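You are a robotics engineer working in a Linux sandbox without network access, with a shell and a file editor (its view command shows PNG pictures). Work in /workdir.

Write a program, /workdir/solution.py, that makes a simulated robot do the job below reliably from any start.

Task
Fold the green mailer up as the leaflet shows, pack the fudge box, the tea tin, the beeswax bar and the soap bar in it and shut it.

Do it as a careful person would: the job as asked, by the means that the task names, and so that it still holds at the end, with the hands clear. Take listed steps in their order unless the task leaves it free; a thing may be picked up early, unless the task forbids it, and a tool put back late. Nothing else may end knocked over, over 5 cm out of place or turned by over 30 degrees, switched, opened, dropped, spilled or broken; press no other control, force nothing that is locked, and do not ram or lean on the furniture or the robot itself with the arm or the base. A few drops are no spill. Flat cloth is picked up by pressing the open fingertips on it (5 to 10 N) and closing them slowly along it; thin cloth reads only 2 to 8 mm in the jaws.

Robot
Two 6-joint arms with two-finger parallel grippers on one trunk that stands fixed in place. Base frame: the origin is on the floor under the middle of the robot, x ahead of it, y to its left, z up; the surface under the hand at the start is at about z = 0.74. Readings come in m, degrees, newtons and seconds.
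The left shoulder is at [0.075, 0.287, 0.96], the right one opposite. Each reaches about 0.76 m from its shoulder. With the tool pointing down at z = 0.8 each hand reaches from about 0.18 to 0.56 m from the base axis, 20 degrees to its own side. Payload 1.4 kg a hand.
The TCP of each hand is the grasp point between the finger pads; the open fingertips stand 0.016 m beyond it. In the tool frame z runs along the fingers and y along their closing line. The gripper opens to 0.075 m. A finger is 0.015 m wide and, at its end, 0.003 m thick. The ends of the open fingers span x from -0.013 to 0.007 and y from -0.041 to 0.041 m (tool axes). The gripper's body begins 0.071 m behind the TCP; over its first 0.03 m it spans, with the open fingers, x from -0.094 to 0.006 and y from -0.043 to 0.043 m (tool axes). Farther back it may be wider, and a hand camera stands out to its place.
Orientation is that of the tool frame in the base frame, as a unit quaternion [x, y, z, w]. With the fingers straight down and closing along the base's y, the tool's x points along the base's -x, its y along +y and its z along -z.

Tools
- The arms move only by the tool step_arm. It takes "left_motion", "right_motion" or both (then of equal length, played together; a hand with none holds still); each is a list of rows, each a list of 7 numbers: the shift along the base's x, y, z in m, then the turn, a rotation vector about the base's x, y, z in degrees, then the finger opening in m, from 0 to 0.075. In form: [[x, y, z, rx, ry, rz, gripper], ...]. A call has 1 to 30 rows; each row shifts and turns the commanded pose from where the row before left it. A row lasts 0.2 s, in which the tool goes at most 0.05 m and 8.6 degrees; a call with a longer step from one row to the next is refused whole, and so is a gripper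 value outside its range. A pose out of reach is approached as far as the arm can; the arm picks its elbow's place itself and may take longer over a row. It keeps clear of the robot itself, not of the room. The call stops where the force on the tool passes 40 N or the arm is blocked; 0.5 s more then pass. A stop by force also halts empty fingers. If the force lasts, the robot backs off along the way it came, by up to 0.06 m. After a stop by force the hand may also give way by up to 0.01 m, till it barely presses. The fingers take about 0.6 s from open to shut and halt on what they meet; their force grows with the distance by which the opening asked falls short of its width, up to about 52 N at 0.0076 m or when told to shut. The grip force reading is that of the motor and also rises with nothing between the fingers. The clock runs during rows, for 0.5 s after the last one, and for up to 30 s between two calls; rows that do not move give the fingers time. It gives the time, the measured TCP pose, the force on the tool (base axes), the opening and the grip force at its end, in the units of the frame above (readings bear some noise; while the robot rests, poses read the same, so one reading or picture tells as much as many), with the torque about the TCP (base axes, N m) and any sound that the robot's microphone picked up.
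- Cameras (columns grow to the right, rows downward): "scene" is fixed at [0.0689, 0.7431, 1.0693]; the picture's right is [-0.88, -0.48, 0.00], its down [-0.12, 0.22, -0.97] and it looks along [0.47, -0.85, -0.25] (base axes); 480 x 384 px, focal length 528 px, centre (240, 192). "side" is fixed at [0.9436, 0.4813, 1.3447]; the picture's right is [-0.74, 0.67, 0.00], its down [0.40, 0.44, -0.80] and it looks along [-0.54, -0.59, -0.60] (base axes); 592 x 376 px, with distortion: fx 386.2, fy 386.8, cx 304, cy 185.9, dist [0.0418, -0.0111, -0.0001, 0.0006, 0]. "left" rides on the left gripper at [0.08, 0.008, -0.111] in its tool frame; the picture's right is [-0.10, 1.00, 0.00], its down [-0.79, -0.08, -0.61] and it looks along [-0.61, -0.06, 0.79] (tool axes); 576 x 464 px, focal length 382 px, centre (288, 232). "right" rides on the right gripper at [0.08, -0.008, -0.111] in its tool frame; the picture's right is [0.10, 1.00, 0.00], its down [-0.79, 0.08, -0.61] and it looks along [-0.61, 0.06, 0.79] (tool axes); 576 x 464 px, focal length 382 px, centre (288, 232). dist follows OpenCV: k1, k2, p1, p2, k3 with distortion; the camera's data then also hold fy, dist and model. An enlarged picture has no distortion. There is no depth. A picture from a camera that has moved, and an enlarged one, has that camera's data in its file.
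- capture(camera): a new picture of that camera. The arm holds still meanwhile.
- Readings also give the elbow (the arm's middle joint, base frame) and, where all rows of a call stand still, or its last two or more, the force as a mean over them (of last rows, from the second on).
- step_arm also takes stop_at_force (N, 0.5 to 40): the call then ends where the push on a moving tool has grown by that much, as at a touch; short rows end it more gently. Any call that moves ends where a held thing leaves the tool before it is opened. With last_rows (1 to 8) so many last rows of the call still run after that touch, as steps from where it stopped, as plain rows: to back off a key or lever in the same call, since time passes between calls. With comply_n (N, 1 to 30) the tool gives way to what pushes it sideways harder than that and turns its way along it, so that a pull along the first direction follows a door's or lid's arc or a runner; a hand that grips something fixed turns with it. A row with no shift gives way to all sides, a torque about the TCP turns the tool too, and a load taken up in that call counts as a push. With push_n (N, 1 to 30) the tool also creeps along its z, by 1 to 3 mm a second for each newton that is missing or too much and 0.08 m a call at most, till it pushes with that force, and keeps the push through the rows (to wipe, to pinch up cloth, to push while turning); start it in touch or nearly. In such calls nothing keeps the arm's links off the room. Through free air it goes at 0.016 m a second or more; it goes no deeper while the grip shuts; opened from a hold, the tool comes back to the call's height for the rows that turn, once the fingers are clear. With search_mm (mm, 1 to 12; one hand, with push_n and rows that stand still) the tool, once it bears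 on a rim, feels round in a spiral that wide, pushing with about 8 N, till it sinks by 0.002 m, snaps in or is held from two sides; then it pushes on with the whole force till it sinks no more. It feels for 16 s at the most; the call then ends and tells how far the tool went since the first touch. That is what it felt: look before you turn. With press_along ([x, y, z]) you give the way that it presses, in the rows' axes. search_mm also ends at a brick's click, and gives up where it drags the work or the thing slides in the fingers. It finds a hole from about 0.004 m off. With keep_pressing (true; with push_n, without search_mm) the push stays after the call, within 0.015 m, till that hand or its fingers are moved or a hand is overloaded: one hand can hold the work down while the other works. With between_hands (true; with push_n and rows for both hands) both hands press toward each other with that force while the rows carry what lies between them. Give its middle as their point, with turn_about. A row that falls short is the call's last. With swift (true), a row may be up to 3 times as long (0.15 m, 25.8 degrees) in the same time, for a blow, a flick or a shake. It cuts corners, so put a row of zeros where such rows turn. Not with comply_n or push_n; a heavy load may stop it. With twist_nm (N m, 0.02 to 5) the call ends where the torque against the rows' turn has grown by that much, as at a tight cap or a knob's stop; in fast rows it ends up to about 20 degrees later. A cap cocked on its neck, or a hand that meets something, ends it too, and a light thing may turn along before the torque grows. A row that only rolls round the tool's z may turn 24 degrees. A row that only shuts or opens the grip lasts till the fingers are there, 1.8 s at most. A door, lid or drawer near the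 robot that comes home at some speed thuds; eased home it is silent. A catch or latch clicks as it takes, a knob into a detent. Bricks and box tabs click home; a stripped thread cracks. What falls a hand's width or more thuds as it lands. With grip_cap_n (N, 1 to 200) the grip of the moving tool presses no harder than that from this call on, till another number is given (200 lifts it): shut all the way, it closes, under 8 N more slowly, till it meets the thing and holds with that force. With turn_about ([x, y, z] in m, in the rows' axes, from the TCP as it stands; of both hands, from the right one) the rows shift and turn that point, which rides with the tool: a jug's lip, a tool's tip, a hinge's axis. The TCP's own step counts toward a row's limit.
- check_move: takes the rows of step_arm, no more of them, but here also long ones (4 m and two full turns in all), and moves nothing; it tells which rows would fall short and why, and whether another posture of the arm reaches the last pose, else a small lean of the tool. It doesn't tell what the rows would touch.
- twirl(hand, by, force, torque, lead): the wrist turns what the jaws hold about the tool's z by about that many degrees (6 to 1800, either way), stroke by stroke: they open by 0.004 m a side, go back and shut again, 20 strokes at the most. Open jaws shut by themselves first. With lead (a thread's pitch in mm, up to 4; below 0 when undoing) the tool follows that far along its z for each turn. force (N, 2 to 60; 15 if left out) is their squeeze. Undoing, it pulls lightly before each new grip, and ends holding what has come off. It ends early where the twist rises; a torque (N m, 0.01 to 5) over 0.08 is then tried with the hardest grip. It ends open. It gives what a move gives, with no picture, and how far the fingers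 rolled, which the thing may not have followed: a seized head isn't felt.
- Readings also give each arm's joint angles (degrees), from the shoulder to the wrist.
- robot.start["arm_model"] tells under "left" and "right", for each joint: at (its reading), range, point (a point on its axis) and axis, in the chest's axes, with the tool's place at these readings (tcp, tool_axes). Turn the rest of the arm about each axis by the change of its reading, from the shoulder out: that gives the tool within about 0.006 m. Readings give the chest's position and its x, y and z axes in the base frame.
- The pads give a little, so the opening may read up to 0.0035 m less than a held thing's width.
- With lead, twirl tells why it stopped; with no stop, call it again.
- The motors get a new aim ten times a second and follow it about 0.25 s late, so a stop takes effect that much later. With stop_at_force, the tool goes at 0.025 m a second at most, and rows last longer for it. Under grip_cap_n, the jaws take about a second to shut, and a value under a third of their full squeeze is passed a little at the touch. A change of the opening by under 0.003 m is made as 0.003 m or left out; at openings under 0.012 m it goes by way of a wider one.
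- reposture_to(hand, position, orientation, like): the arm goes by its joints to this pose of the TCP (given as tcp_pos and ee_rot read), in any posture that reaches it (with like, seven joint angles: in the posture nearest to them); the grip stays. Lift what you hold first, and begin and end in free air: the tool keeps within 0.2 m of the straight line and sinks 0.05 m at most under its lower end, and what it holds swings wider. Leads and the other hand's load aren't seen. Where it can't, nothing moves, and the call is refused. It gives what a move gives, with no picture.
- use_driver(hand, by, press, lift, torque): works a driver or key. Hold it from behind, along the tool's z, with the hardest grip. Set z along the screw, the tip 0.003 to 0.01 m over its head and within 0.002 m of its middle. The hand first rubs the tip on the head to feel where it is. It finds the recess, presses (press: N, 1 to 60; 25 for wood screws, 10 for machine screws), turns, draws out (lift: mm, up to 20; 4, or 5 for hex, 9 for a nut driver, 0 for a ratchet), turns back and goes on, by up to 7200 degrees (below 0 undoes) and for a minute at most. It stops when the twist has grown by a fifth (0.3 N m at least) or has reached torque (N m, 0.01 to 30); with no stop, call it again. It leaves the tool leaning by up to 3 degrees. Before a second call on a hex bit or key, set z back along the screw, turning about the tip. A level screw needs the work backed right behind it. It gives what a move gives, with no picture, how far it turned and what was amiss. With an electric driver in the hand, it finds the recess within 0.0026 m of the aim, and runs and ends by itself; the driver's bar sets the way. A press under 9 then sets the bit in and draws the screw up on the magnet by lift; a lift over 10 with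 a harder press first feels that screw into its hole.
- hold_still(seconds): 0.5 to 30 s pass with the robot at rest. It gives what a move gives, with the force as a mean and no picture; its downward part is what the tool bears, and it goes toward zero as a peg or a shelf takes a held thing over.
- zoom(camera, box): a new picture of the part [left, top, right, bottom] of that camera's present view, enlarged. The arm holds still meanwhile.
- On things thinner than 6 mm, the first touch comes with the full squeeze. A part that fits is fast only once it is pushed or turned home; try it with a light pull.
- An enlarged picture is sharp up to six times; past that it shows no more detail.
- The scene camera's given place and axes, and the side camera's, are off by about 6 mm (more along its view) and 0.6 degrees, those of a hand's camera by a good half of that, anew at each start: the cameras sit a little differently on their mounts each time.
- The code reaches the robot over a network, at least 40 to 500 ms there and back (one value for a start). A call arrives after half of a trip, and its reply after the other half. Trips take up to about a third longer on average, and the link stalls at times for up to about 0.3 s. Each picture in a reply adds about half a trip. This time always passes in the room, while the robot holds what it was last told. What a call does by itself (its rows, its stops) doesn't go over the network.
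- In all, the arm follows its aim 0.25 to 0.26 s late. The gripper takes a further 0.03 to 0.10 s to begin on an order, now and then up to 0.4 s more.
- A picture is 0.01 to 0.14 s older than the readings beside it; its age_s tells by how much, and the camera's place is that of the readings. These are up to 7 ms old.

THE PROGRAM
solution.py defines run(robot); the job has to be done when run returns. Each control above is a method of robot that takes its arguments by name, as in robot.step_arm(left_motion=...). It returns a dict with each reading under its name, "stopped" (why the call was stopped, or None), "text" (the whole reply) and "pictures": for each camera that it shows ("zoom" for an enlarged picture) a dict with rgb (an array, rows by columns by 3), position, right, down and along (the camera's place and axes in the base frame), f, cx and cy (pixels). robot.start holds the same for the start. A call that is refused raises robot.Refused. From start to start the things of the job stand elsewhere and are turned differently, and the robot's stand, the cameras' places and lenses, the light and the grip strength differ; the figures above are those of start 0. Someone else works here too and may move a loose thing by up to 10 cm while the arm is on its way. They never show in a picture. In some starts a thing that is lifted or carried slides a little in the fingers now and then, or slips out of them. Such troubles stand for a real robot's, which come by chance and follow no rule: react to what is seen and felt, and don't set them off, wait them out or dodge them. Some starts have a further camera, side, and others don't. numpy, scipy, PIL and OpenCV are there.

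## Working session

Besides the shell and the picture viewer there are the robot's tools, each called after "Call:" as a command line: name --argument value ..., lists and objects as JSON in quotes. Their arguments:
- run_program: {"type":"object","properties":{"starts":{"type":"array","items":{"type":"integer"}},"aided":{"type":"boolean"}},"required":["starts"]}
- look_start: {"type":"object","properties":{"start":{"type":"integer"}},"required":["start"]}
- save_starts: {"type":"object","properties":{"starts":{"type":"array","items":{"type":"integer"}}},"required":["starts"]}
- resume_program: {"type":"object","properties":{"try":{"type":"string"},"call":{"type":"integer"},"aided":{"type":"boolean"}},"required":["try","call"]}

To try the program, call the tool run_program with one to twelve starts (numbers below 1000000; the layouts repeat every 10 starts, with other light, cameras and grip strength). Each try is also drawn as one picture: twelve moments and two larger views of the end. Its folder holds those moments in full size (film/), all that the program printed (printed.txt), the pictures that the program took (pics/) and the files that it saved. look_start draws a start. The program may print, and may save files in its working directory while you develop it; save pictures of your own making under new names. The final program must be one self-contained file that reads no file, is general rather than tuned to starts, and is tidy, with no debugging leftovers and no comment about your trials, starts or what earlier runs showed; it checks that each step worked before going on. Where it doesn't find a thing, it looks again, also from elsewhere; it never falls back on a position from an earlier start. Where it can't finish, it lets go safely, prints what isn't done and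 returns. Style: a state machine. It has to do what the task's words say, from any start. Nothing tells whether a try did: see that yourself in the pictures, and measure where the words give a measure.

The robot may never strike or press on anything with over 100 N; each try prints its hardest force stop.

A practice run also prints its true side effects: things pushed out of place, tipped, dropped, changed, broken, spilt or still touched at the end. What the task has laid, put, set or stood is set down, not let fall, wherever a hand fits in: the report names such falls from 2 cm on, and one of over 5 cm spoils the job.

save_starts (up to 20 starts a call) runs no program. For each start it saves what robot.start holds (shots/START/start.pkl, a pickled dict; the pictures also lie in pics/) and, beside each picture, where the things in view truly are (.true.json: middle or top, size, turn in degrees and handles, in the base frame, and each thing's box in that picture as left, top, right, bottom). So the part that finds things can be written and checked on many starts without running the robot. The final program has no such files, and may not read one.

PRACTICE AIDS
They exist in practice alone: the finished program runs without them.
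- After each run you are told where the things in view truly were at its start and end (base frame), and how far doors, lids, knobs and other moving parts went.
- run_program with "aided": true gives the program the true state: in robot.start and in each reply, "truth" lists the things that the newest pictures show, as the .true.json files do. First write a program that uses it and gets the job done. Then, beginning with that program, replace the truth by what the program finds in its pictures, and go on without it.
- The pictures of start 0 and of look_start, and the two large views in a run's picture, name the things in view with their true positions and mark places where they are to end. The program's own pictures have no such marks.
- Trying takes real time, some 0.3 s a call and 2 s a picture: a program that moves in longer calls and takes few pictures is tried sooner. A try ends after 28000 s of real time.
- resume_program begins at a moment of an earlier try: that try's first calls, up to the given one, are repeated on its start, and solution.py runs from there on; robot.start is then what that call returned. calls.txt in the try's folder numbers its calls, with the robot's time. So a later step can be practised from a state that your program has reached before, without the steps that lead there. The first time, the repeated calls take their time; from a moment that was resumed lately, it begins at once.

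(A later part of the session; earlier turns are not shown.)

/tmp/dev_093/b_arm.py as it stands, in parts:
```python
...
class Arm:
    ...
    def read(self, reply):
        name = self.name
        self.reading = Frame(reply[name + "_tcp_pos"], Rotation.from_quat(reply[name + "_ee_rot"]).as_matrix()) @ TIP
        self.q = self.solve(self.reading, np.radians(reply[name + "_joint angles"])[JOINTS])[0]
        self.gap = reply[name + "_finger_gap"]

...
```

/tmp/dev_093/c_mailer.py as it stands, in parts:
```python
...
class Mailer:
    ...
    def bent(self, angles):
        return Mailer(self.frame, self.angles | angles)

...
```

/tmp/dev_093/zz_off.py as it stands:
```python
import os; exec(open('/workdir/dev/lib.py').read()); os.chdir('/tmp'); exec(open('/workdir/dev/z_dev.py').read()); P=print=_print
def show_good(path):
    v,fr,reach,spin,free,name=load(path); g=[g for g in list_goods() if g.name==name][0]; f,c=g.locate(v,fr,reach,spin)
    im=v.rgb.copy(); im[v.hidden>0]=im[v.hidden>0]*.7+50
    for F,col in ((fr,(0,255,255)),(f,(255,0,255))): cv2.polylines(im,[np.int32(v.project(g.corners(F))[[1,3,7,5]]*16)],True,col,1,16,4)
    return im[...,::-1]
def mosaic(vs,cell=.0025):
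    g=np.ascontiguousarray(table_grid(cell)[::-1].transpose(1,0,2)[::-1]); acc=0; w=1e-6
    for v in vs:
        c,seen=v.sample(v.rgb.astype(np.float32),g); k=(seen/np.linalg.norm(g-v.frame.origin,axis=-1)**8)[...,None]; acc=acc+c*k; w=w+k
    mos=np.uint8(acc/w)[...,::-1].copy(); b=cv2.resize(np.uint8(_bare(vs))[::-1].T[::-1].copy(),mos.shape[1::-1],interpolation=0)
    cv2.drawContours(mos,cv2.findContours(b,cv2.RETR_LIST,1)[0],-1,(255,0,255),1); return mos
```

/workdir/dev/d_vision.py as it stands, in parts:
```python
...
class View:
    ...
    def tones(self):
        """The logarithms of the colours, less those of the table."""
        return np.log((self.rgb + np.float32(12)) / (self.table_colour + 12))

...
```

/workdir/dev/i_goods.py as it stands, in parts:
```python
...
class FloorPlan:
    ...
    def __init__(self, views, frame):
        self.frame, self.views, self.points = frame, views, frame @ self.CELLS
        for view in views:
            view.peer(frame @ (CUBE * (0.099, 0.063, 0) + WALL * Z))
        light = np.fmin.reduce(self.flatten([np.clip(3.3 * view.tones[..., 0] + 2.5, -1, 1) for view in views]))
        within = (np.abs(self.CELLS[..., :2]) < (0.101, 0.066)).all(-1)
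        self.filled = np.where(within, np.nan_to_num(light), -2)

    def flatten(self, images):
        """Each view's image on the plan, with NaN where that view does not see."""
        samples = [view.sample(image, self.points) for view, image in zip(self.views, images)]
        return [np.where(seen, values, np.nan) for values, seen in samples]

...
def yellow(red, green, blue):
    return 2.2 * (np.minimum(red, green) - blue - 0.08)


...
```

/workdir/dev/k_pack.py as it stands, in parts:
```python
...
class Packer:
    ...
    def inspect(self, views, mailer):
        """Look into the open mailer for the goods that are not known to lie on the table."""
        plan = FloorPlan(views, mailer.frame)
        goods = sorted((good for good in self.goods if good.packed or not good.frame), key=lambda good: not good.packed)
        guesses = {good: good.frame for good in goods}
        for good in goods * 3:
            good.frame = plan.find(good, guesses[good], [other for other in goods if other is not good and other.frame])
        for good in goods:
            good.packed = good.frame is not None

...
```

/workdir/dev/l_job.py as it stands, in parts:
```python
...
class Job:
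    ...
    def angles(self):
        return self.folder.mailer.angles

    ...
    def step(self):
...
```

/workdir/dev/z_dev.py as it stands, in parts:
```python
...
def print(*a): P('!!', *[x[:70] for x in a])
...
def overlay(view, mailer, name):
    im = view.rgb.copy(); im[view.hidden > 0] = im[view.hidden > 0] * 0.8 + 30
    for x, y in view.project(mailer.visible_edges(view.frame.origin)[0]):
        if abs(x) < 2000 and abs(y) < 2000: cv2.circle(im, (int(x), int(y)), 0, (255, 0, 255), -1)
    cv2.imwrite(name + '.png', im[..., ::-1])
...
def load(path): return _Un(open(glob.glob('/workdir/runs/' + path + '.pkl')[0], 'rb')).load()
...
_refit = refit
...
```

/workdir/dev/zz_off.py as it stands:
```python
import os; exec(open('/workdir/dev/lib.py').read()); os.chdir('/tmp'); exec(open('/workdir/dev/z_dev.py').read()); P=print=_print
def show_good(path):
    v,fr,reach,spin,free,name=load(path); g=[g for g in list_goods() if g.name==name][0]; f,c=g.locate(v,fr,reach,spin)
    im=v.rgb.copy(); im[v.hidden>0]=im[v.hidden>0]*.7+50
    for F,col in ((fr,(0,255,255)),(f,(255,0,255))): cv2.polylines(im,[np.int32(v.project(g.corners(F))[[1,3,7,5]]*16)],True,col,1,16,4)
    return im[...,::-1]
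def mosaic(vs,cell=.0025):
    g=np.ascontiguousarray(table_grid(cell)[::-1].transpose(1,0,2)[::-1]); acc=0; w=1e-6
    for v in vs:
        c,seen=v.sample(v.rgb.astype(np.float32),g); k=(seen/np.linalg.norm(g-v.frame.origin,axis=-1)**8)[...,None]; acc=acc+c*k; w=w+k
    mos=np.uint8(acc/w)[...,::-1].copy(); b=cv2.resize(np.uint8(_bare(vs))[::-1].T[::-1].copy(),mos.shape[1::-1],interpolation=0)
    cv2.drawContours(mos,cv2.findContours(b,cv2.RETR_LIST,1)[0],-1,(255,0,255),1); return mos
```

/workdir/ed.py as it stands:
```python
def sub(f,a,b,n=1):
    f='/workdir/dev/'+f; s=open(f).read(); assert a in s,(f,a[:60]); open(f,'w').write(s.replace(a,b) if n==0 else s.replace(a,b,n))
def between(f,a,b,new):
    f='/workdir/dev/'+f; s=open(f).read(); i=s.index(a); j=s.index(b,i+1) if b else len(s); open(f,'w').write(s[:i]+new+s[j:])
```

View /tmp/m.png

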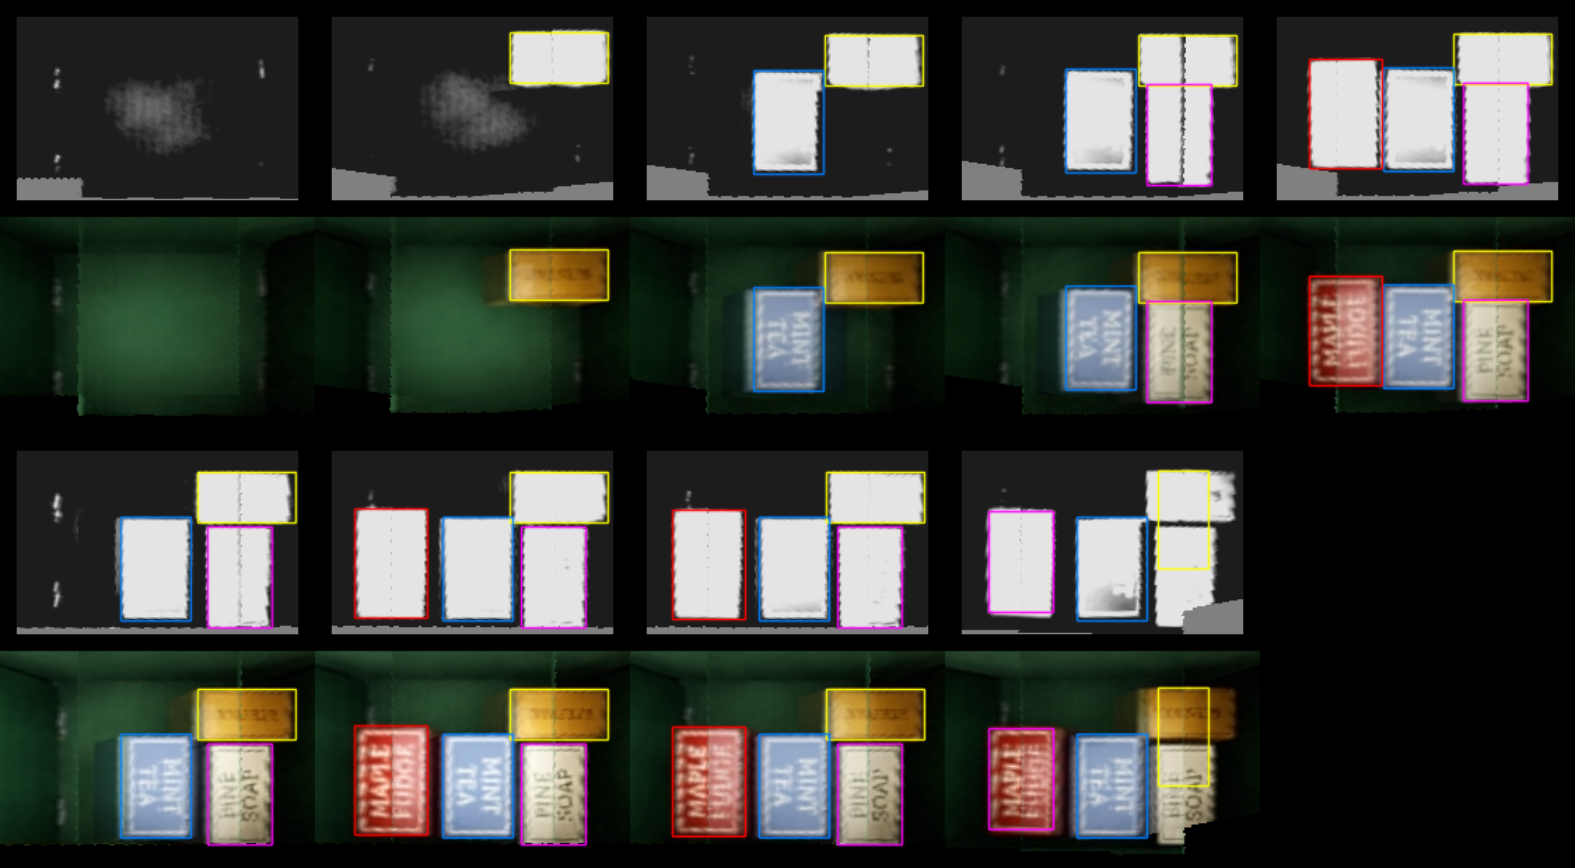

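```bash
cd /workdir; cat > /tmp/e.py <<'EOF'
from ed import *
sub('i_goods.py', '''        light = np.fmin.reduce(self.flatten([np.clip(3.3 * view.tones[..., 0] + 2.5, -1, 1) for view in views]))
''', '''        light = np.fmin.reduce(self.flatten([np.clip(np.minimum(3.3 * view.tones[..., 0] + 2.5, 3 - view.green / 4), -1, 1)
                                             for view in views]))
''')
sub('i_goods.py', 'CUBE * (0.099, 0.063, 0)', 'CUBE * (0.097, 0.063, 0)')
sub('k_pack.py', '''        goods = sorted((good for good in self.goods if good.packed or not good.frame), key=lambda good: not good.packed)
''', '''        goods = [good for good in self.goods if good.frame and np.linalg.norm(good.frame.origin - mailer.frame.origin) < 0.1]
        goods += [good for good in self.goods if not good.frame]
''')
EOF
python3 /tmp/e.py; python3 /tmp/a.py 2>&1 | grep -v Warn; cat /tmp/t1.py; sed -n 125,150p dev/d_vision.py; cat dev/j_lid.py
```

```text
  c=np.uint8(np.nan_to_num(np.nanmean([np.where(s[...,None],v,np.nan) for v,s in (view.sample(view.rgb,pl.points) for view in vs)],0)))
093_start31/v_448 1.4 []
093_start31/v_477 1.4 [('bees', [62, 36])]
093_start31/v_498 1.3 [('bees', [62, 34]), ('tea ', [1, -10])]
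093_start31/v_519 1.4 [('bees', [61, 34]), ('tea ', [-1, -9]), ('soap', [55, -19])]
093_start31/v_540 1.4 [('bees', [61, 35]), ('tea ', [1, -8]), ('soap', [56, -18]), ('fudg', [-51, -4])]
091_start4/v_483 1.4 [('bees', [64, 32]), ('tea ', [2, -19]), ('soap', [59, -25])]
091_start4/v_505 1.4 [('bees', [63, 32]), ('tea ', [4, -19]), ('soap', [58, -25]), ('fudg', [-58, -15])]
091_start4/v_526 1.4 [('bees', [63, 32]), ('tea ', [5, -19]), ('soap', [59, -25]), ('fudg', [-56, -15])]
091_start4/v_542 1.4 [('bees', [58, 16]), ('tea ', [7, -19]), ('soap', [-58, -14])]
exec(open('/workdir/dev/zz_off.py').read())
import sys
pat=sys.argv[1]
for f in sorted(glob.glob(f'/workdir/runs/{pat}/g_*.pkl')):
    v,fr,reach,spin,free,name=load(f[14:-4])
    if free and free[1]==2: continue
    g=[g for g in list_goods() if g.name==name][0]; fr2,c=g.locate(v,fr,reach,spin); print(f[14:-4],name[:4],f'c{c:.2f} p{g.presence(v,fr2):.2f}',np.round(fr2.origin[:2]*1000),round(fr2.yaw))
for f in sorted(glob.glob(f'/workdir/runs/{pat}/scan_*.pkl'))[:int(sys.argv[2])]:
    vs,TT=load(f[14:-4]); G=list_goods(); out=[]; t0=time.time()
    for g in sorted(G,key=lambda g:not g.solid):
        g.frame=g.sight(vs,G); t=TT.get(g.name)
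        out.append(g.name[:4]+(' none' if g.frame is None else f" {np.round((g.frame.origin[:2]-t['centre'][:2])*1000).astype(int)} {(g.frame.yaw-t['yaw']+90)%180-90:.0f}" if t else ' ?'))
    print(f[14:-4],*out,f'{time.time()-t0:.0f}s')
        for i, view in enumerate(views):
            weight, miss, by_mailer, by_camera = edge_terms(view, mailer, scale)
            shares.append(weight.sum() / max(len(weight), 100))
            columns = np.r_[:own, own + 6 * i:own + 6 * i + 6]
            slopes = np.c_[by_mailer, by_camera]
            weighted = slopes.T * weight / (8 * scale ** 2)
            information[np.ix_(columns, columns)] += weighted @ slopes
            pull[columns] += weighted @ miss
        step = spread * np.linalg.solve(information * spread * spread[:, None] + np.eye(len(spread)), pull * spread)
        mailer = Mailer(mailer.frame.nudged(step[:6]),
                        {n: mailer.angles[n] + d for n, d in zip(names, np.degrees(step[6:own]))})
        for view, nudge in zip(views, step[own:].reshape(-1, 6)):
            view.frame = view.frame.nudged(nudge)
    return mailer, shares, information


def refit(views, mailer, doubts=(), rocking=False):
    """Fit the mailer anew, trying several angles for the creases in doubt; also the share of edges explained."""
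    frames = [view.frame for view in views]
    place = (0.015, 0.015, 0.01, 0.1, 0.02, 0.1) if rocking else (0.015, 0.015, 0.0005, 0.003, 0.003, 0.1)
    creases = {name: 15 if name in doubts else 4 for name in PATTERN.names[1:]}

    def attempt(guess):
        for view, frame in zip(views, frames):
            view.frame = frame
        found, shares, _ = fit(views, guess, place, creases, COARSE)


# ---------------------------------------------------------------- the lid

class Closer(Folder):
    def tuck_pinch(self, arm, tuck, lid, grip, down=0.0, most=0):
        mailer = self.mailer.rocked(0).bent({"lid": lid, "tuck": tuck})
        flap, moment = mailer.flap("tuck"), resistance("tuck", tuck, most) / 2 * (down > 0)
        frame = flap @ Frame((-arm.side * 0.062, 0.036, 0), turn(X, -90) @ aim(90 - 90 * arm.side, 55))
        stop = loaded(frame, grip, mailer.frame.axes @ vec(0, max(moment - 0.1, 0) / 0.13, -down), [(flap, moment)])
        stop.mailer = mailer
        return stop

    def start_tuck(self):
        """Pinch the tuck flap and bend it forward, pressing down the lid so that the box stays put."""
        rig, arms, lid = self.rig, self.rig.arms.values(), self.mailer.angles["lid"]
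        rig.pinch({arm: self.tuck_pinch(arm, 0, lid, 0.04) for arm in arms}, 0.02, 0.035, 0)
        for way in ([(8, 4), (20, 7)], [(35, 8), (50, 9)], [(70, 10)], [(85, 11)], [(98, 12)]):
            rig.move({arm: [self.tuck_pinch(arm, tuck, -3, SHUT, down) for tuck, down in way] for arm in arms}, 0.08, rest=2)
        rig.move({arm: [self.tuck_pinch(arm, tuck, -1, SHUT, down, 98) for tuck, down in ((80, 8), (65, 4), (52, 0.1))] for arm in arms}, 0.08, rest=2)
        self.mailer = self.mailer.bent({"lid": 0, "tuck": 52})
        self.drop_ears()

    def straddling(self, name, angle, along, reach, bank, heading, lean, off=0.0, clear=0.0, force=0.0, down=0.0):
        """One fingertip on a lid flap's outer face, the other behind the lid."""
        mailer = self.mailer.rocked(0).bent({name: angle})
        flap, flush = mailer.flap(name), mailer.flap(name, 0)
        axes, push = flush.axes @ turn(X, -90 - bank), force * flap.axes[:, 2]
        tip = flap @ vec(along * MM, reach * MM, -CARD / 2 - off * MM)
        gap = max((flush.inverse() @ tip)[2] + CARD / 2 + clear * MM, 0) / np.cos(np.radians(bank))
        frame = Frame(tip - gap / 2 * (flush.axes @ turn(X, -bank))[:, 2], axes @ aim(heading, lean))
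        stop = Stop(frame, gap, push - down * Z, np.cross(tip - frame.origin, push))
        stop.mailer = mailer
        return stop

    def wing_pinch(self, arm, angle, grip=SHUT, up=0.06):
        mailer = self.mailer.rocked(0).bent({arm.name + " wing": angle})
        stop = Stop(mailer.flap(arm.name + " wing") @ Frame((up, 0.033, 0), turn(X, -90) @ aim(0, -22)), grip)
        stop.mailer = mailer
        return stop

    def finish_tuck(self, most):
        """Hold the lid up by a wing; push the tuck flap down and squeeze it nearly flat, so that it springs back to square."""
        rig, arm, other, now = self.rig, self.rig.right, self.rig.left, self.mailer.angles["tuck"]
        rig.pinch({other: self.wing_pinch(other, self.mailer.angles["left wing"], 0.04, 0.09)}, rise=0)
        self.mailer = self.mailer.bent({"lid": 0})
        backward = self.mailer.frame.axes[:, 1]

        def at(angle, reach, bank, off=0.0, clear=0.0, force=0.0, down=0.0):
            return self.straddling("tuck", angle, 20, reach, bank, 180, np.interp(angle, [92, 130], [52, 45]), off, clear, force, down)

        def prop(force):
            return Stop(self.wing_pinch(other, 0, SHUT, 0.09).frame, SHUT, force * backward - 2 * Z)

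        rig.move({other: prop(0)}, 0.05)
        rig.travel({arm: raised(at(now, 40, 10, 15, 8), 0.02)})
        rig.move({arm: at(now, 42, 15, 12, 8)}, 0.1, rest=2)
        rig.settle(arm, within=0.003)
        for way, force in ((at(now, 44, 15, 0, 8, 0, 1), 1), (at(max(now, 70), 44, 18, 0, 8, 0, 3), 1.5), (at(85, 44, 20, 0, 6, 0, 4.5), 2),
                           (at(100, 44, 20, 0, 3, 0, 5), 1), (at(115, 44, 20, 0, 1, 0, 5), 0), (at(130, 44, 18, 0, 0, 0, 4), 0),
                           (at(most, 45, 8, 0, 0, 0, 2), 0)):
            rig.move({arm: way, other: prop(force)}, 0.06, rest=2)
        rig.move({arm: [at(125, 44, 18, 0, 2), at(100, 42, 20, 0, 6), at(85, 42, 20, 8, 8)]}, 0.08)
        rig.move({arm: raised(at(85, 42, 12, 12, 8), 0.035)}, 0.12, rest=0)
        self.mailer = self.mailer.bent({"tuck": springback(most)})
        self.release(other)

    def start_wings(self, most=92):
        """Pinch both wings and turn them forward."""
        rig, arms, rest = self.rig, self.rig.arms.values(), springback(most)

        def turned(arm, angle, before=0):
            flap = self.mailer.rocked(0).flap(arm.name + " wing", angle)
            return loaded(self.wing_pinch(arm, angle).frame, SHUT, -1.5 * Z, [(flap, resistance("wing", angle, before))])

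        rig.pinch({arm: self.wing_pinch(arm, self.mailer.angles[arm.name + " wing"], 0.04) for arm in arms}, rise=0)
        for angles in ((10, 30), (45, 60), (76, most)):
            rig.move({arm: [turned(arm, angle) for angle in angles] for arm in arms}, 0.1, rest=2)
        rig.move({arm: [turned(arm, angle, most) for angle in (76, 60, rest)] for arm in arms}, 0.1, rest=2)
        self.mailer = self.mailer.bent({arm.name + " wing": rest for arm in arms})
        rig.move({arm: self.wing_pinch(arm, rest, 0.03) for arm in arms}, 0.05, rest=3)
        rig.move({arm: withdrawn(self.wing_pinch(arm, rest, 0.03), 0.07) for arm in arms}, 0.12, rest=0)

    def finish_wings(self, most=166):
        """Push both wings inward at once, and squeeze them toward the lid so that they spring back to square."""
        rig, arms = self.rig, self.rig.arms.values()

        def at(*poses):
            return {arm: [self.straddling(arm.name + " wing", angle, 72, reach, bank, 180, 35, *rest)
                          for angle, reach, bank, *rest in poses] for arm in arms}

        now = min(self.mailer.angles[arm.name + " wing"] for arm in arms)
        rig.travel({arm: way[0] for arm, way in at((now, 75, 8, 30, 8)).items()})
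        rig.move(at((now, 40, 13, 10, 8)), 0.1, rest=2)
        rig.settle(*arms, within=0.003)
        for poses in ([(now, 42, 15, 1, 8), (65, 42, 18, 2, 6, 1)], [(82, 42, 20, 2, 5, 2)], [(100, 42, 20, 2, 3, 3)],
                      [(120, 43, 18, 1, 0, 2)], [(140, 45, 12, 0, 0, 1)], [(most, 46, 3, 0, -1)]):
            rig.move(at(*poses), 0.06, rest=2)
        rig.move(at((140, 45, 12, 0, 2), (115, 43, 18, 2, 4), (90, 42, 18, 4, 6), (85, 42, 14, 14, 8)), 0.08)
        rig.move(at((85, 42, 8, 55, 8)), 0.12, rest=0)
        self.mailer = self.mailer.bent({arm.name + " wing": springback(most) for arm in arms})

    def shut_lid(self):
        """Hold the lid by its corner with the tuck flap squeezed in, swing it into the box and press it home."""
        rig, arm, start = self.rig, self.rig.right, self.mailer

        def corner(lid, tuck=113, bank=28, off=0.0, clear=0.0, down=2.5):
            self.mailer = start.bent({"lid": lid})
            return self.straddling("tuck", tuck, 20, 29, bank, 180, np.interp(lid, [5, 30], [52, 42]), off, clear, 0, down)

        def press(lid, bank, gap, down):
            mailer = start.rocked(0).bent({"lid": lid, "tuck": 95})
            flush = mailer.flap("tuck", 0)
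            axes, tip = flush.axes @ turn(X, -90 - bank), flush @ vec(0.02, -0.027, -CARD / 2)
            stop = Stop(Frame(tip + gap / 2 * (flush.axes @ turn(X, -bank))[:, 2], axes @ aim(180, 42)), gap, -down * Z)
            stop.mailer = mailer
            return stop

        lid, tuck = start.angles["lid"], start.angles["tuck"]
        rig.travel({arm: raised(corner(lid, tuck, 12, 12, 8, 0), 0.03)})
        rig.move({arm: corner(lid, tuck, 18, 10, 8, 0)}, 0.1, rest=2)
        rig.settle(arm, within=0.002)
        rig.move({arm: [corner(lid, tuck, 20, 0, 5, 0), corner(lid + 3, 106, 22, 0, 1, 2), corner(lid + 8, 113, 24)]}, 0.05, rest=2)
        for angles in ((20, 30), (40, 50), (58,), (65,), (71,)):
            if angles[0] > lid + 8:
                rig.move({arm: [corner(angle) for angle in angles]}, 0.06, rest=2)
        rig.move({arm: [press(73, 45, 0.04, 4), press(74, 65, 0.04, 4), press(75, 78, 0.03, 4)]}, 0.06, rest=2)
        for lid, gap, down in ((80, 0.014, 5), (85, 0.014, 7), (90, 0.014, 12), (90, 0.014, 20)):
            rig.move({arm: press(lid, lid + 6, gap, down)}, 0.05, rest=2)
        rig.move({arm: [press(90, 96, 0.014, 0), press(86, 92, 0.014, 0)]}, 0.05, rest=2)
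        rig.move({arm: raised(press(86, 92, 0.014, 0), 0.08)}, 0.1, rest=0)
        self.mailer = start.bent({"lid": 90, "tuck": 90})
```

```bash
cd /workdir; cat > /tmp/e.py <<'EOF'
from ed import *
sub('d_vision.py', '''                        {n: mailer.angles[n] + d for n, d in zip(names, np.degrees(step[6:own]))})''',
'''                        {n: min(mailer.angles[n] + d, 93 if n == "lid" else 180) for n, d in zip(names, np.degrees(step[6:own]))})''')
sub('i_goods.py', '''    return 2.2 * (np.minimum(red, green) - blue - 0.08)''', '''    return 2.2 * (np.minimum(red, green) - blue + 0.5 * np.maximum(green, 0) - 0.1)''')
EOF
python3 /tmp/t1.py '09[03]*' 0 | grep bees > /tmp/o1; python3 /tmp/e.py; python3 /tmp/t1.py '09[03]*' 12 > /tmp/o2;  grep 'bees c' /tmp/o2 | paste /tmp/o1 - | cut -c1-200; grep scan /tmp/o2
cat > /tmp/b.py <<'EOF'
exec(open('/workdir/dev/zz_off.py').read())
ims=[]
for p in ('093_start31/v_637','093_start31/v_639'):
    vs,m,a,k,A=load(p); print(m.angles['lid'],a,k,A)
    for lid in (90,75,52):
        vs,m,a,k,A=load(p); m2,sh=_refit(vs,m.bent({'lid':lid}),*a,**k); print(lid,round(m2.angles['lid'],1),round(m2.angles['tuck']),round(m2.angles['back']),round(m2.angles['front']),round(sh,2))
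        if lid==90:
            for i,v in enumerate(vs): overlay(v,m2,'/tmp/x'); ims.append(cv2.resize(cv2.imread('/tmp/x.png'),(576,464)))
cv2.imwrite('/tmp/m.png',np.hstack(ims[:3]))
EOF
python3 /tmp/b.py
```

```text
090_start4/g_418 bees c0.92 p0.96 [ 374. -438.] -25	090_start4/g_418 bees c0.94 p0.98 [ 374. -438.] -25
093_start31/g_116 bees c0.89 p0.97 [ 422. -249.] -8	093_start31/g_116 bees c0.93 p0.97 [ 422. -249.] -8
093_start31/g_462 bees c0.99 p0.94 [ 363. -424.] -23	093_start31/g_462 bees c0.99 p0.93 [ 363. -424.] -23
093_start31/g_79 bees c0.78 p0.85 [ 420. -175.] -4	093_start31/g_79 bees c0.78 p0.88 [ 420. -175.] -4
093_start32/g_115 bees c0.33 p0.32 [ 423. -220.] -58	093_start32/g_115 bees c0.34 p0.32 [ 423. -220.] -58
093_start32/g_145 bees c0.56 p0.39 [ 423. -221.] -58	093_start32/g_145 bees c0.59 p0.42 [ 423. -221.] -58
093_start32/g_173 bees c0.36 p0.34 [ 422. -220.] -58	093_start32/g_173 bees c0.42 p0.36 [ 422. -220.] -58
093_start32/g_205 bees c0.36 p0.31 [ 423. -220.] -58	093_start32/g_205 bees c0.42 p0.35 [ 423. -220.] -58
093_start32/g_237 bees c0.30 p0.32 [ 422. -220.] -58	093_start32/g_237 bees c0.30 p0.30 [ 422. -220.] -58
093_start32/g_264 bees c0.34 p0.32 [ 422. -220.] -58	093_start32/g_264 bees c0.34 p0.32 [ 422. -220.] -58
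093_start32/g_293 bees c0.16 p0.29 [ 422. -220.] -58	093_start32/g_293 bees c0.18 p0.28 [ 422. -220.] -58
093_start32/g_323 bees c0.13 p0.28 [ 422. -220.] -58	093_start32/g_323 bees c0.16 p0.28 [ 422. -220.] -58
093_start32/g_352 bees c0.24 p0.31 [ 422. -220.] -58	093_start32/g_352 bees c0.22 p0.29 [ 422. -220.] -58
093_start32/g_381 bees c0.17 p0.27 [ 422. -220.] -58	093_start32/g_381 bees c0.27 p0.30 [ 422. -220.] -58
093_start32/g_56 bees c0.50 p0.38 [ 422. -220.] -58	093_start32/g_56 bees c0.51 p0.37 [ 422. -220.] -58
093_start32/g_84 bees c0.35 p0.33 [ 422. -220.] -58	093_start32/g_84 bees c0.41 p0.35 [ 422. -220.] -58
093_start33/g_49 bees c0.00 p0.00 [ 494. -288.] 0	093_start33/g_49 bees c0.00 p0.00 [ 494. -288.] 0
093_start33/g_53 bees c0.65 p0.66 [ 440. -184.] 43	093_start33/g_53 bees c0.63 p0.66 [ 440. -184.] 43
090_start4/scan_475 bees [ 2 14] 31 tea  [-3  9] -0 fudg [-6 10] -1 soap [-6  6] 0 2s
090_start4/scan_509 bees [-3 34] -1 tea  [-4  9] -1 fudg [-5 10] -1 soap [-7  8] 0 2s
090_start4/scan_543 bees [ 2 11] 11 tea  [-4  8] -0 fudg [-6 10] -1 soap [-6  7] 0 1s
093_start30/scan_53 bees [-8  8] 0 tea  [-4 10] -0 fudg [-5 10] -1 soap [-8  9] 0 1s
093_start31/scan_113 bees [4 0] 2 tea  [2 5] 1 fudg [2 3] 0 soap [-5  0] 1 2s
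093_start31/scan_63 bees [5 0] 0 tea  [2 4] 1 fudg [2 3] 1 soap [2 1] 1 2s
093_start32/scan_112 bees [ 3 12] 0 tea  [ 3 16] 1 fudg [ 0 19] 0 soap [ 2 11] -0 2s
093_start32/scan_142 bees [ 2 11] -0 tea  [ 3 15] 1 fudg [-1 19] 0 soap [ 3 10] -0 2s
093_start32/scan_170 bees [ 1 10] -0 tea  none fudg [ 0 18] 0 soap [2 9] -0 2s
093_start32/scan_201 bees [ 2 12] -0 tea  [ 2 14] 0 fudg [ 0 19] 0 soap [ 0 16] 0 2s
093_start32/scan_234 bees [ 2 11] 0 tea  [ 4 15] 1 fudg [ 0 19] -0 soap [ 3 10] -0 2s
093_start32/scan_261 bees [ 1 11] 0 tea  none fudg [-1 19] 0 soap [1 9] -0 2s
90 (('lid',), False) {} {'right top': 79.2, 'left top': 80.3, 'right front ear': 89.6, 'right wing': 88.9, 'right outer': 89.7, 'left front ear': 89.6, 'left wing': 88.9, 'right inner': 100.0, 'left outer': 89.6, 'left inner': 99.0}
90 92.4 90 94 88 0.26
75 93 90 94 103 0.3
52 88.5 89 91 88 0.28
90 (('lid',), False) {} {'right top': 79.2, 'left top': 80.3, 'right front ear': 89.6, 'right wing': 88.9, 'right outer': 89.7, 'left front ear': 89.6, 'left wing': 88.9, 'right inner': 100.0, 'left outer': 89.6, 'left inner': 99.0}
90 92.6 90 94 88 0.26
75 93 90 93 103 0.33
52 87.9 97 91 89 0.29
```

View /tmp/m.png

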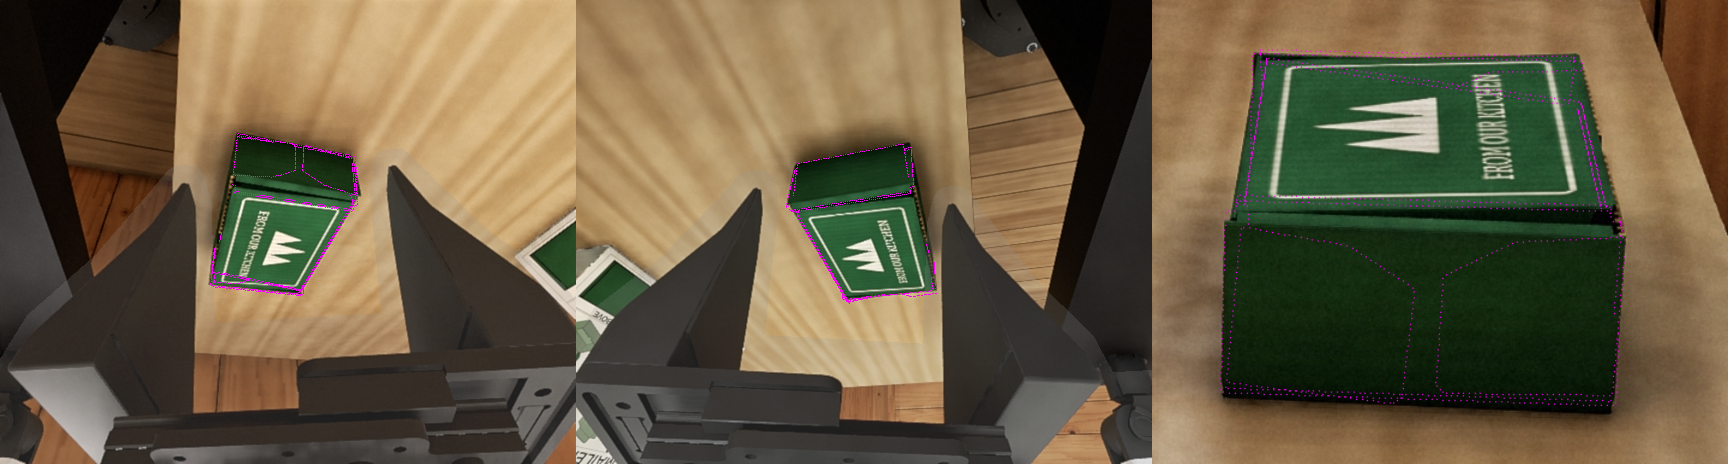

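```bash
cd /workdir; cat dev/e_rig.py; sed -n 1,110p dev/h_fold.py
```

```text
# ---------------------------------------------------------------- the robot

HIGH = 0.975
JOINT_STEP = np.radians([5, 5, 6, 8, 8, 8])


class Trouble(Exception):
    """A step did not work."""


class Stop:
    """A point on a hand's way: the fingertips' frame, their opening, and the force they should exert."""

    def __init__(self, frame, grip=None, force=(0, 0, 0), torque=(0, 0, 0)):
        self.frame = Frame(frame.origin, frame.axes * [1, np.sign(np.linalg.det(frame.axes)), 1])
        self.grip, self.load = grip, np.r_[force, torque].astype(float)


def raised(stop, height):
    return Stop(stop.frame.shifted(height * Z), stop.grip)


def withdrawn(stop, length):
    return Stop(stop.frame @ Frame((0, 0, -length)), stop.grip)


class Rig:
    """Moves the arms by their true fingertip frames, and takes pictures with corrected cameras."""

    def __init__(self, robot):
        self.robot = robot
        self.arms = {name: Arm(name, robot.start) for name in SIDE}
        self.left, self.right = self.arms.values()
        self.fixed = {name: {k: v for k, v in picture.items() if k != "rgb"} | {"size": picture["rgb"].shape[1::-1]}
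                      for name, picture in robot.start["pictures"].items() if name not in SIDE}
        self.corrections = {name: np.zeros(6) for name in self.fixed}
        self.clicks, self.table_colours = 0, {}

    def other(self, arm):
        return self.right if arm is self.left else self.left

    def absorb(self, reply):
        self.clicks += sum(line.count("click") for line in reply["text"].splitlines() if line.startswith("heard"))
        for arm in self.arms.values():
            arm.read(reply)

    def row(self, arm, angles, grip, load):
        """The row that takes the arm's command on to a new aim."""
        arm.sense = np.clip(arm.sense + (angles - arm.wanted) / 0.004, -1, 1)
        arm.wanted, arm.grip, arm.load = angles, grip, load
        jacobian = arm.jacobian(arm.wanted)[1]
        command = arm.wanted + arm.trim + arm.drag * arm.sense + jacobian.T @ arm.load / STIFFNESS
        arm.command = np.clip(command, arm.range[:, 0] + 0.005, arm.range[:, 1] - 0.005)
        frame = arm.chain(arm.command)[0]
        step = (frame @ TIP.inverse()).minus(arm.sent @ TIP.inverse())
        arm.sent = frame
        return np.r_[step[:3], np.degrees(step[3:]), arm.grip]

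    def send(self, aims, **options):
        """Take the arms through their aims (joint angles, opening, load), a row each; tells how many were passed."""
        rows, origin = {arm.name + "_motion": [] for arm in aims}, []
        for count, together in enumerate(zip(*aims.values())):
            steps = [self.row(arm, *aim) for arm, aim in zip(aims, together)]
            parts = int(max(max(np.linalg.norm(s[:3]) / 0.048, np.linalg.norm(s[3:6]) / 8.4) for s in steps)) + 1
            origin += [count] * parts
            for motion, step in zip(rows.values(), steps):
                motion += [[*map(float, step[:6] / parts), float(step[6])]] * parts
        for i in range(0, len(origin), 30):
            reply = self.robot.step_arm(**{name: motion[i:i + 30] for name, motion in rows.items()}, **options)
            self.absorb(reply)
            lost = re.search(r"row (\d+) \((\w+) hand\).*left the tool", reply["stopped"] or "")
            if lost and (self.arms[lost[2]].grip > 0 or self.arms[lost[2]].gap > 0.0008):
                for arm in self.arms.values():
                    arm.sent = arm.reading
                return origin[min(i + int(lost[1]), len(origin)) - 1]
            if reply["stopped"] or "out of reach" in reply["text"]:
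                for arm in self.arms.values() if reply["stopped"] else aims:
                    arm.lose_track()
                raise Trouble(f"the arm stopped short: {reply['stopped'] or 'out of reach'}")
        return origin[-1] + 1

    def move(self, ways, speed=0.15, rest=1, **options):
        """Take each arm through its stops; the arms pass their stops together. `speed` is in m/s."""
        ways = {arm: way if isinstance(way, list) else [way] for arm, way in ways.items()}
        plans = {arm: [] for arm in ways}
        lasts = {arm: Stop(arm.goal, arm.grip, *arm.load.reshape(2, 3)) for arm in ways}
        for stops in zip(*ways.values()):
            count = 1
            for last, stop in zip(lasts.values(), stops):
                step = stop.frame.minus(last.frame)
                length = max(np.linalg.norm(step[:3]), 0.2 * np.linalg.norm(step[3:]), 0.003 * np.linalg.norm(stop.load - last.load))
                length = max(length, abs(stop.grip - last.grip) / 2 if stop.grip and last.grip else 0)
                count = max(count, int(np.ceil(length / (0.2 * speed) - 0.05)))
            for arm, stop in zip(ways, stops):
                last, plan = lasts[arm], plans[arm]
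                grip = last.grip if stop.grip is None else stop.grip
                for share in np.arange(1, count + 1) / count:
                    load = last.load + share * (stop.load - last.load)
                    q, miss = arm.angles_for(last.frame.blend(stop.frame, share), plan[-1][0] if plan else None, load)
                    if miss > 0.012 and share == 1:
                        raise Trouble(f"the {arm.name} hand cannot reach {stop.frame.origin.round(3)}")
                    plan.append((q, last.grip + share * (grip - last.grip) if grip and last.grip else grip, load))
                lasts[arm] = Stop(stop.frame, grip, *stop.load.reshape(2, 3))
        self.play(plans, rest, **options)

    def travel(self, stops, rest=0):
        """Swing each arm to a stop through free air, joint by joint."""
        for arm in stops:
            self.resume(arm)
        ends = {arm: arm.posture(stop.frame) for arm, stop in stops.items()}
        if any(miss > 0.008 for _, miss in ends.values()):
            raise Trouble("a hand cannot reach its place")
        count = 1 + int(max(np.abs((q - arm.wanted) / JOINT_STEP).max() for arm, (q, _) in ends.items()))
        self.play({arm: [(q, arm.grip if stops[arm].grip is None else stops[arm].grip, np.zeros(6))
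                         for q in arm.sweep(end, count)] for arm, (end, _) in ends.items()}, rest)

    def play(self, plans, rest, **options):
        """Run through each arm's aims and stay for `rest` rows; go on where open fingers have merely lost touch."""
        plans = {arm: plan + plan[-1:] * rest for arm, plan in plans.items()}
        for _ in range(4):
            total, passed = len(next(iter(plans.values()))), self.send(plans, **options)
            if passed == total:
                return
            plans = {arm: plans.get(arm, [(arm.wanted, arm.grip, arm.load)] * total)[passed:] for arm in self.arms.values()}
        raise Trouble("the fingers keep losing touch")

    def resume(self, arm, beyond=0.004):
        """In free air: give an arm that is astray its command outright, since rows that fall short leave that unknown."""
        if arm.miss >= beyond:
            arm.sent = arm.chain(arm.command)[0]
            tcp = arm.sent @ TIP.inverse()
            self.absorb(self.robot.reposture_to(
                hand=arm.name, position=tcp.origin.tolist(), orientation=Rotation.from_matrix(tcp.axes).as_quat().tolist(),
                like=np.degrees(np.insert(arm.command, 2, 0)).tolist()))

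    def settle(self, *arms, within=0.001):
        """In free air: correct the commands till the fingertips are where they are wanted."""
        before = {arm: (arm.trim.copy(), arm.drag.copy()) for arm in arms}
        for arm in arms:
            self.resume(arm)
        for _ in range(4):
            astray = [arm for arm in arms if arm.miss > within]
            if not astray:
                return
            for arm in astray:
                arm.learn()
            self.play({arm: [(arm.wanted, arm.grip, arm.load)] for arm in astray}, 1)
        if max(arm.miss for arm in arms) > 0.006:
            for arm in arms:
                arm.trim, arm.drag = before[arm]
            raise Trouble("something is in the way of a hand")

    def pinch(self, spots, back=0.045, aside=0.0, rise=0.03):
        """Bring each hand's open fingers from `back` and `aside` round the card at its spot, and shut them on it."""
        ready = {arm: Stop(withdrawn(spot, back).frame.shifted(aside * arm.side * Y), spot.grip) for arm, spot in spots.items()}
        self.travel({arm: raised(withdrawn(spot, 0.005), rise) for arm, spot in ready.items()})
        self.move(ready, 0.15, rest=2)
        self.settle(*spots, within=0.003)
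        self.move(spots, 0.08)
        self.move({arm: Stop(spot.frame, SHUT) for arm, spot in spots.items()}, rest=4)
        self.check_pinch(*spots)

    def check_pinch(self, *arms):
        for arm in arms:
            if not 0.0009 < arm.gap < 0.007:
                raise Trouble(f"the {arm.name} hand has not got the card")

    def back_off(self):
        """Unload and open the low hands, and draw them out and up."""
        spots = {arm: Stop(arm.tip if arm.load.any() else arm.goal, np.clip(arm.gap + 0.008, 0.03, OPEN))
                 for arm in self.arms.values() if arm.goal.origin[2] < HIGH - 0.005 or arm.gap < 0.02}
        if spots:
            self.move(spots, 0.1, rest=3, grip_cap_n=200)
        for arm, spot in spots.items():
            out = withdrawn(spot, 0.05)
            for stop in (out, raised(out, np.clip(HIGH - out.frame.origin[2], 0, 0.08))):
                with suppress(Trouble):
                    self.move({arm: stop}, 0.1, rest=0)

    def look(self, arm):
        """A view from the arm's own camera; it notes the joints, for learning the arm's errors."""
        picture = self.robot.capture(camera=arm.name)["pictures"][arm.name]
        arm.q = arm.solve(camera_frame(picture) @ arm.mount.inverse(), arm.q)[0]
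        view = View(picture, arm.tip @ arm.true_mount(arm.error), (0.0015, np.radians(0.3)))
        view.q, view.lag, view.gap = arm.q.copy(), arm.command - arm.q, arm.gap
        view.hide(arm.tip @ finger_hulls(arm.gap), 16)
        view.hide(self.other(arm).hulls(), 6)
        if arm.name not in self.table_colours:
            self.table_colours[arm.name] = view.lightest_wood()
        view.table_colour = self.table_colours[arm.name]
        return view

    def watch(self, name, points=None):
        """A view from a fixed camera, enlarged to hold `points`."""
        camera = self.fixed[name]
        frame = camera_frame(camera).nudged(self.corrections[name])
        box = np.r_[0, 0, camera["size"]]
        if points is not None:
            local = frame.inverse() @ points
            pixels = local[:, :2] / np.maximum(local[:, 2:], 0.05) * camera["f"] + [camera["cx"], camera["cy"]]
            low, high = np.maximum(pixels.min(0) - 8, 0), np.minimum(pixels.max(0) + 8, camera["size"])
            if (high - low > 20).all():
                box = np.r_[low, high]
        picture = self.robot.zoom(camera=name, box=[int(b) for b in box])["pictures"]["zoom"]
        view = View(picture, frame, (0.001, np.radians(0.1)))
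        view.hide(self.left.hulls() + self.right.hulls(), 6)
        return view


# ---------------------------------------------------------------- folding
# Poses are given in mm and degrees for the right hand, and are mirrored for the left one.

WORKPLACE = Frame((0.379, 0, TABLE), turn(Z, -90))
NEAR_PLACE = WORKPLACE.shifted(-0.019 * X)    # for the back ears, which are the hardest to reach
LID_PLACE = WORKPLACE.shifted(-0.007 * X)


def posed(mailer, arm, x, y, z, heading, lean, bank):
    """A fingertip frame in the mailer's frame; heading 0 is toward the lid."""
    s = -arm.side
    return mailer.frame @ Frame(vec(s * x, y, z) * MM, aim(90 + s * heading, lean, s * bank))


def by_finger(frame, side, gap):
    """The frame that puts the finger on tool side `side` where `frame` is."""
    return frame @ Frame((0, -side * gap / 2, 0))


def pinching(mailer, arm, angle, along, out, lean, grip, moment=0.0, down=0.0):
    """A pinch on the front wall, which stands at `angle`; it turns the wall with `moment` and presses its crease down."""
    flap = mailer.flap("front", angle)
    frame = flap @ Frame((-arm.side * along * MM, out * MM, 0), turn(X, -90) @ aim(90 - 90 * arm.side, lean))
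    axis = np.cross(*flap.axes.T[1:])
    lever = flap.origin - frame.origin
    return Stop(frame, grip, -down * Z, moment * axis + np.cross(lever - axis * (lever @ axis), -down * Z))


def loaded(frame, grip, force, moments):
    """A stop that exerts `force`, and the least torque with which each of the flaps' creases gets its moment."""
    axes = np.array([np.cross(*flap.axes.T[1:]) for flap, _ in moments])
    missing = [moment - axis @ np.cross(frame.origin - flap.origin, force) for axis, (flap, moment) in zip(axes, moments)]
    return Stop(frame, grip, force, np.linalg.lstsq(axes, missing, rcond=None)[0])


# How an ear is pinched to overfold its wall: the place on it, the tool's slant, the ear's angle by the wall's.
EAR_GRIPS = {"front": ((37, 25), 39, ([52, 75, 95, 120, 145, 162], [30, 10, -2, -13, -26, -42])),
             "back": ((38, 41), 31, ([25, 50, 70, 92, 120, 152], [66, 60, 30, -8, -14, -17]))}


# The hand's heading, lean and bank while it pushes an ear, by the ear's angle.
EAR_PUSHES = {"front": ([-8, 70, 145], [(-72, 0, 30), (-69, -21, 23), (-63, -32, 20)]),
              "back": ([25, 85, 145], [(-4, -12, 52), (-11, 22, 54), (-10, 41, 35)])}


# The way of the finger that rolls an inner wall: the roll, its reach along the wall, the hand's bank, its offset, its force.
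ROLL = [(62, 38, 42, 3, 1.7), (85, 38, 30, 2, 2), (105, 38, 20, 2, 2.3), (122, 38, 12, 1, 2.5), (138, 46, 8, 1, 2.7),
        (152, 54, 5, 0, 2.5), (162, 56, 3, 0, 1.5)]


def ear_pinch(mailer, arm, wall, grip, moment=0.0, down=0.0, bend=None):
    (up, out), slant, bends = EAR_GRIPS[wall]
    name, side = f"{arm.name} {wall} ear", mailer.flap(wall)
    angle = np.degrees(np.arctan2(side.axes[2, 1], side.axes[2, 2]))
    bend = np.interp(angle, *bends) if bend is None else bend
    ear = mailer.flap(name, bend)
    frame = ear @ Frame((up * MM, out * MM, 0), turn(X, -90) @ turn(Y, slant) @ aim(0))
    inward = -unit(mailer.flap(wall, 0).axes[:, 1] * (X + Y))
    push = min(down * np.interp(angle, [110, 135], [0.2, 0]), moment / (up * MM)) * inward - down * Z
    stop = loaded(frame, grip, push, [(side, moment), (ear, np.sign(bend) * resistance("ear", abs(bend)) * (down > 0))])
    stop.mailer = mailer.bent({name: bend})
    return stop


class Folder:
    """The hands' work on the mailer, and what is known of its state."""

    def __init__(self, rig, mailer):
        self.rig, self.mailer = rig, mailer

    def lookout(self, arm):
        return Stop(Frame((0.33, arm.side * 0.27, HIGH), aim(-arm.side * 70, 14)), OPEN)

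    def observe(self, doubts=(), cameras=SIDE, rocking=False):
        """Bring the mailer's state up to date from new pictures; where they do not fit, search for it round about."""
        rig = self.rig
        views = [rig.look(rig.arms[name]) if name in SIDE else rig.watch(name, self.mailer.corners()) for name in cameras]
        frames = [view.frame for view in views]
        found = refit(views, self.mailer, doubts, rocking)
        if found[1] < 0.42:
            for view, frame in zip(views, frames):
                view.frame = frame
            elsewhere = search_mailer(views + [rig.watch(name) for name in rig.fixed], self.mailer)
            found = max(found, refit(views, elsewhere, doubts, rocking), key=lambda result: result[1])
        if found[1] < 0.2:
            raise Trouble("the mailer is not to be made out")
        self.mailer = found[0]
        return views

    def stand_back(self):
        self.rig.travel({arm: self.lookout(arm) for arm in self.rig.arms.values()}, rest=3)

    def survey(self, doubts=(), cameras=SIDE, rocking=False):
        self.stand_back()
        return self.observe(doubts, cameras, rocking)

    def hold(self, arm, x, y, heading, lean, bank, force=20, over=0.07):
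        """Press the mailer on the table with the shut fingertips."""
        frame = posed(self.mailer.rocked(0), arm, x, y, 3, heading, lean, bank) @ Frame((-0.006 * np.sign(lean), 0, 0))
        spot = Stop(frame, SHUT)
        self.rig.travel({arm: raised(spot, over)})
        self.rig.move({arm: raised(spot, 0.01)}, 0.15)
        self.rig.settle(arm, within=0.003)
        self.rig.move({arm: Stop(frame, SHUT, -2 * Z)}, 0.03)
        self.rig.move({arm: Stop(frame, SHUT, -force * Z)}, 0.08)

    def let_go(self, arm, height=0.07):
        spot = Stop(arm.goal)
```

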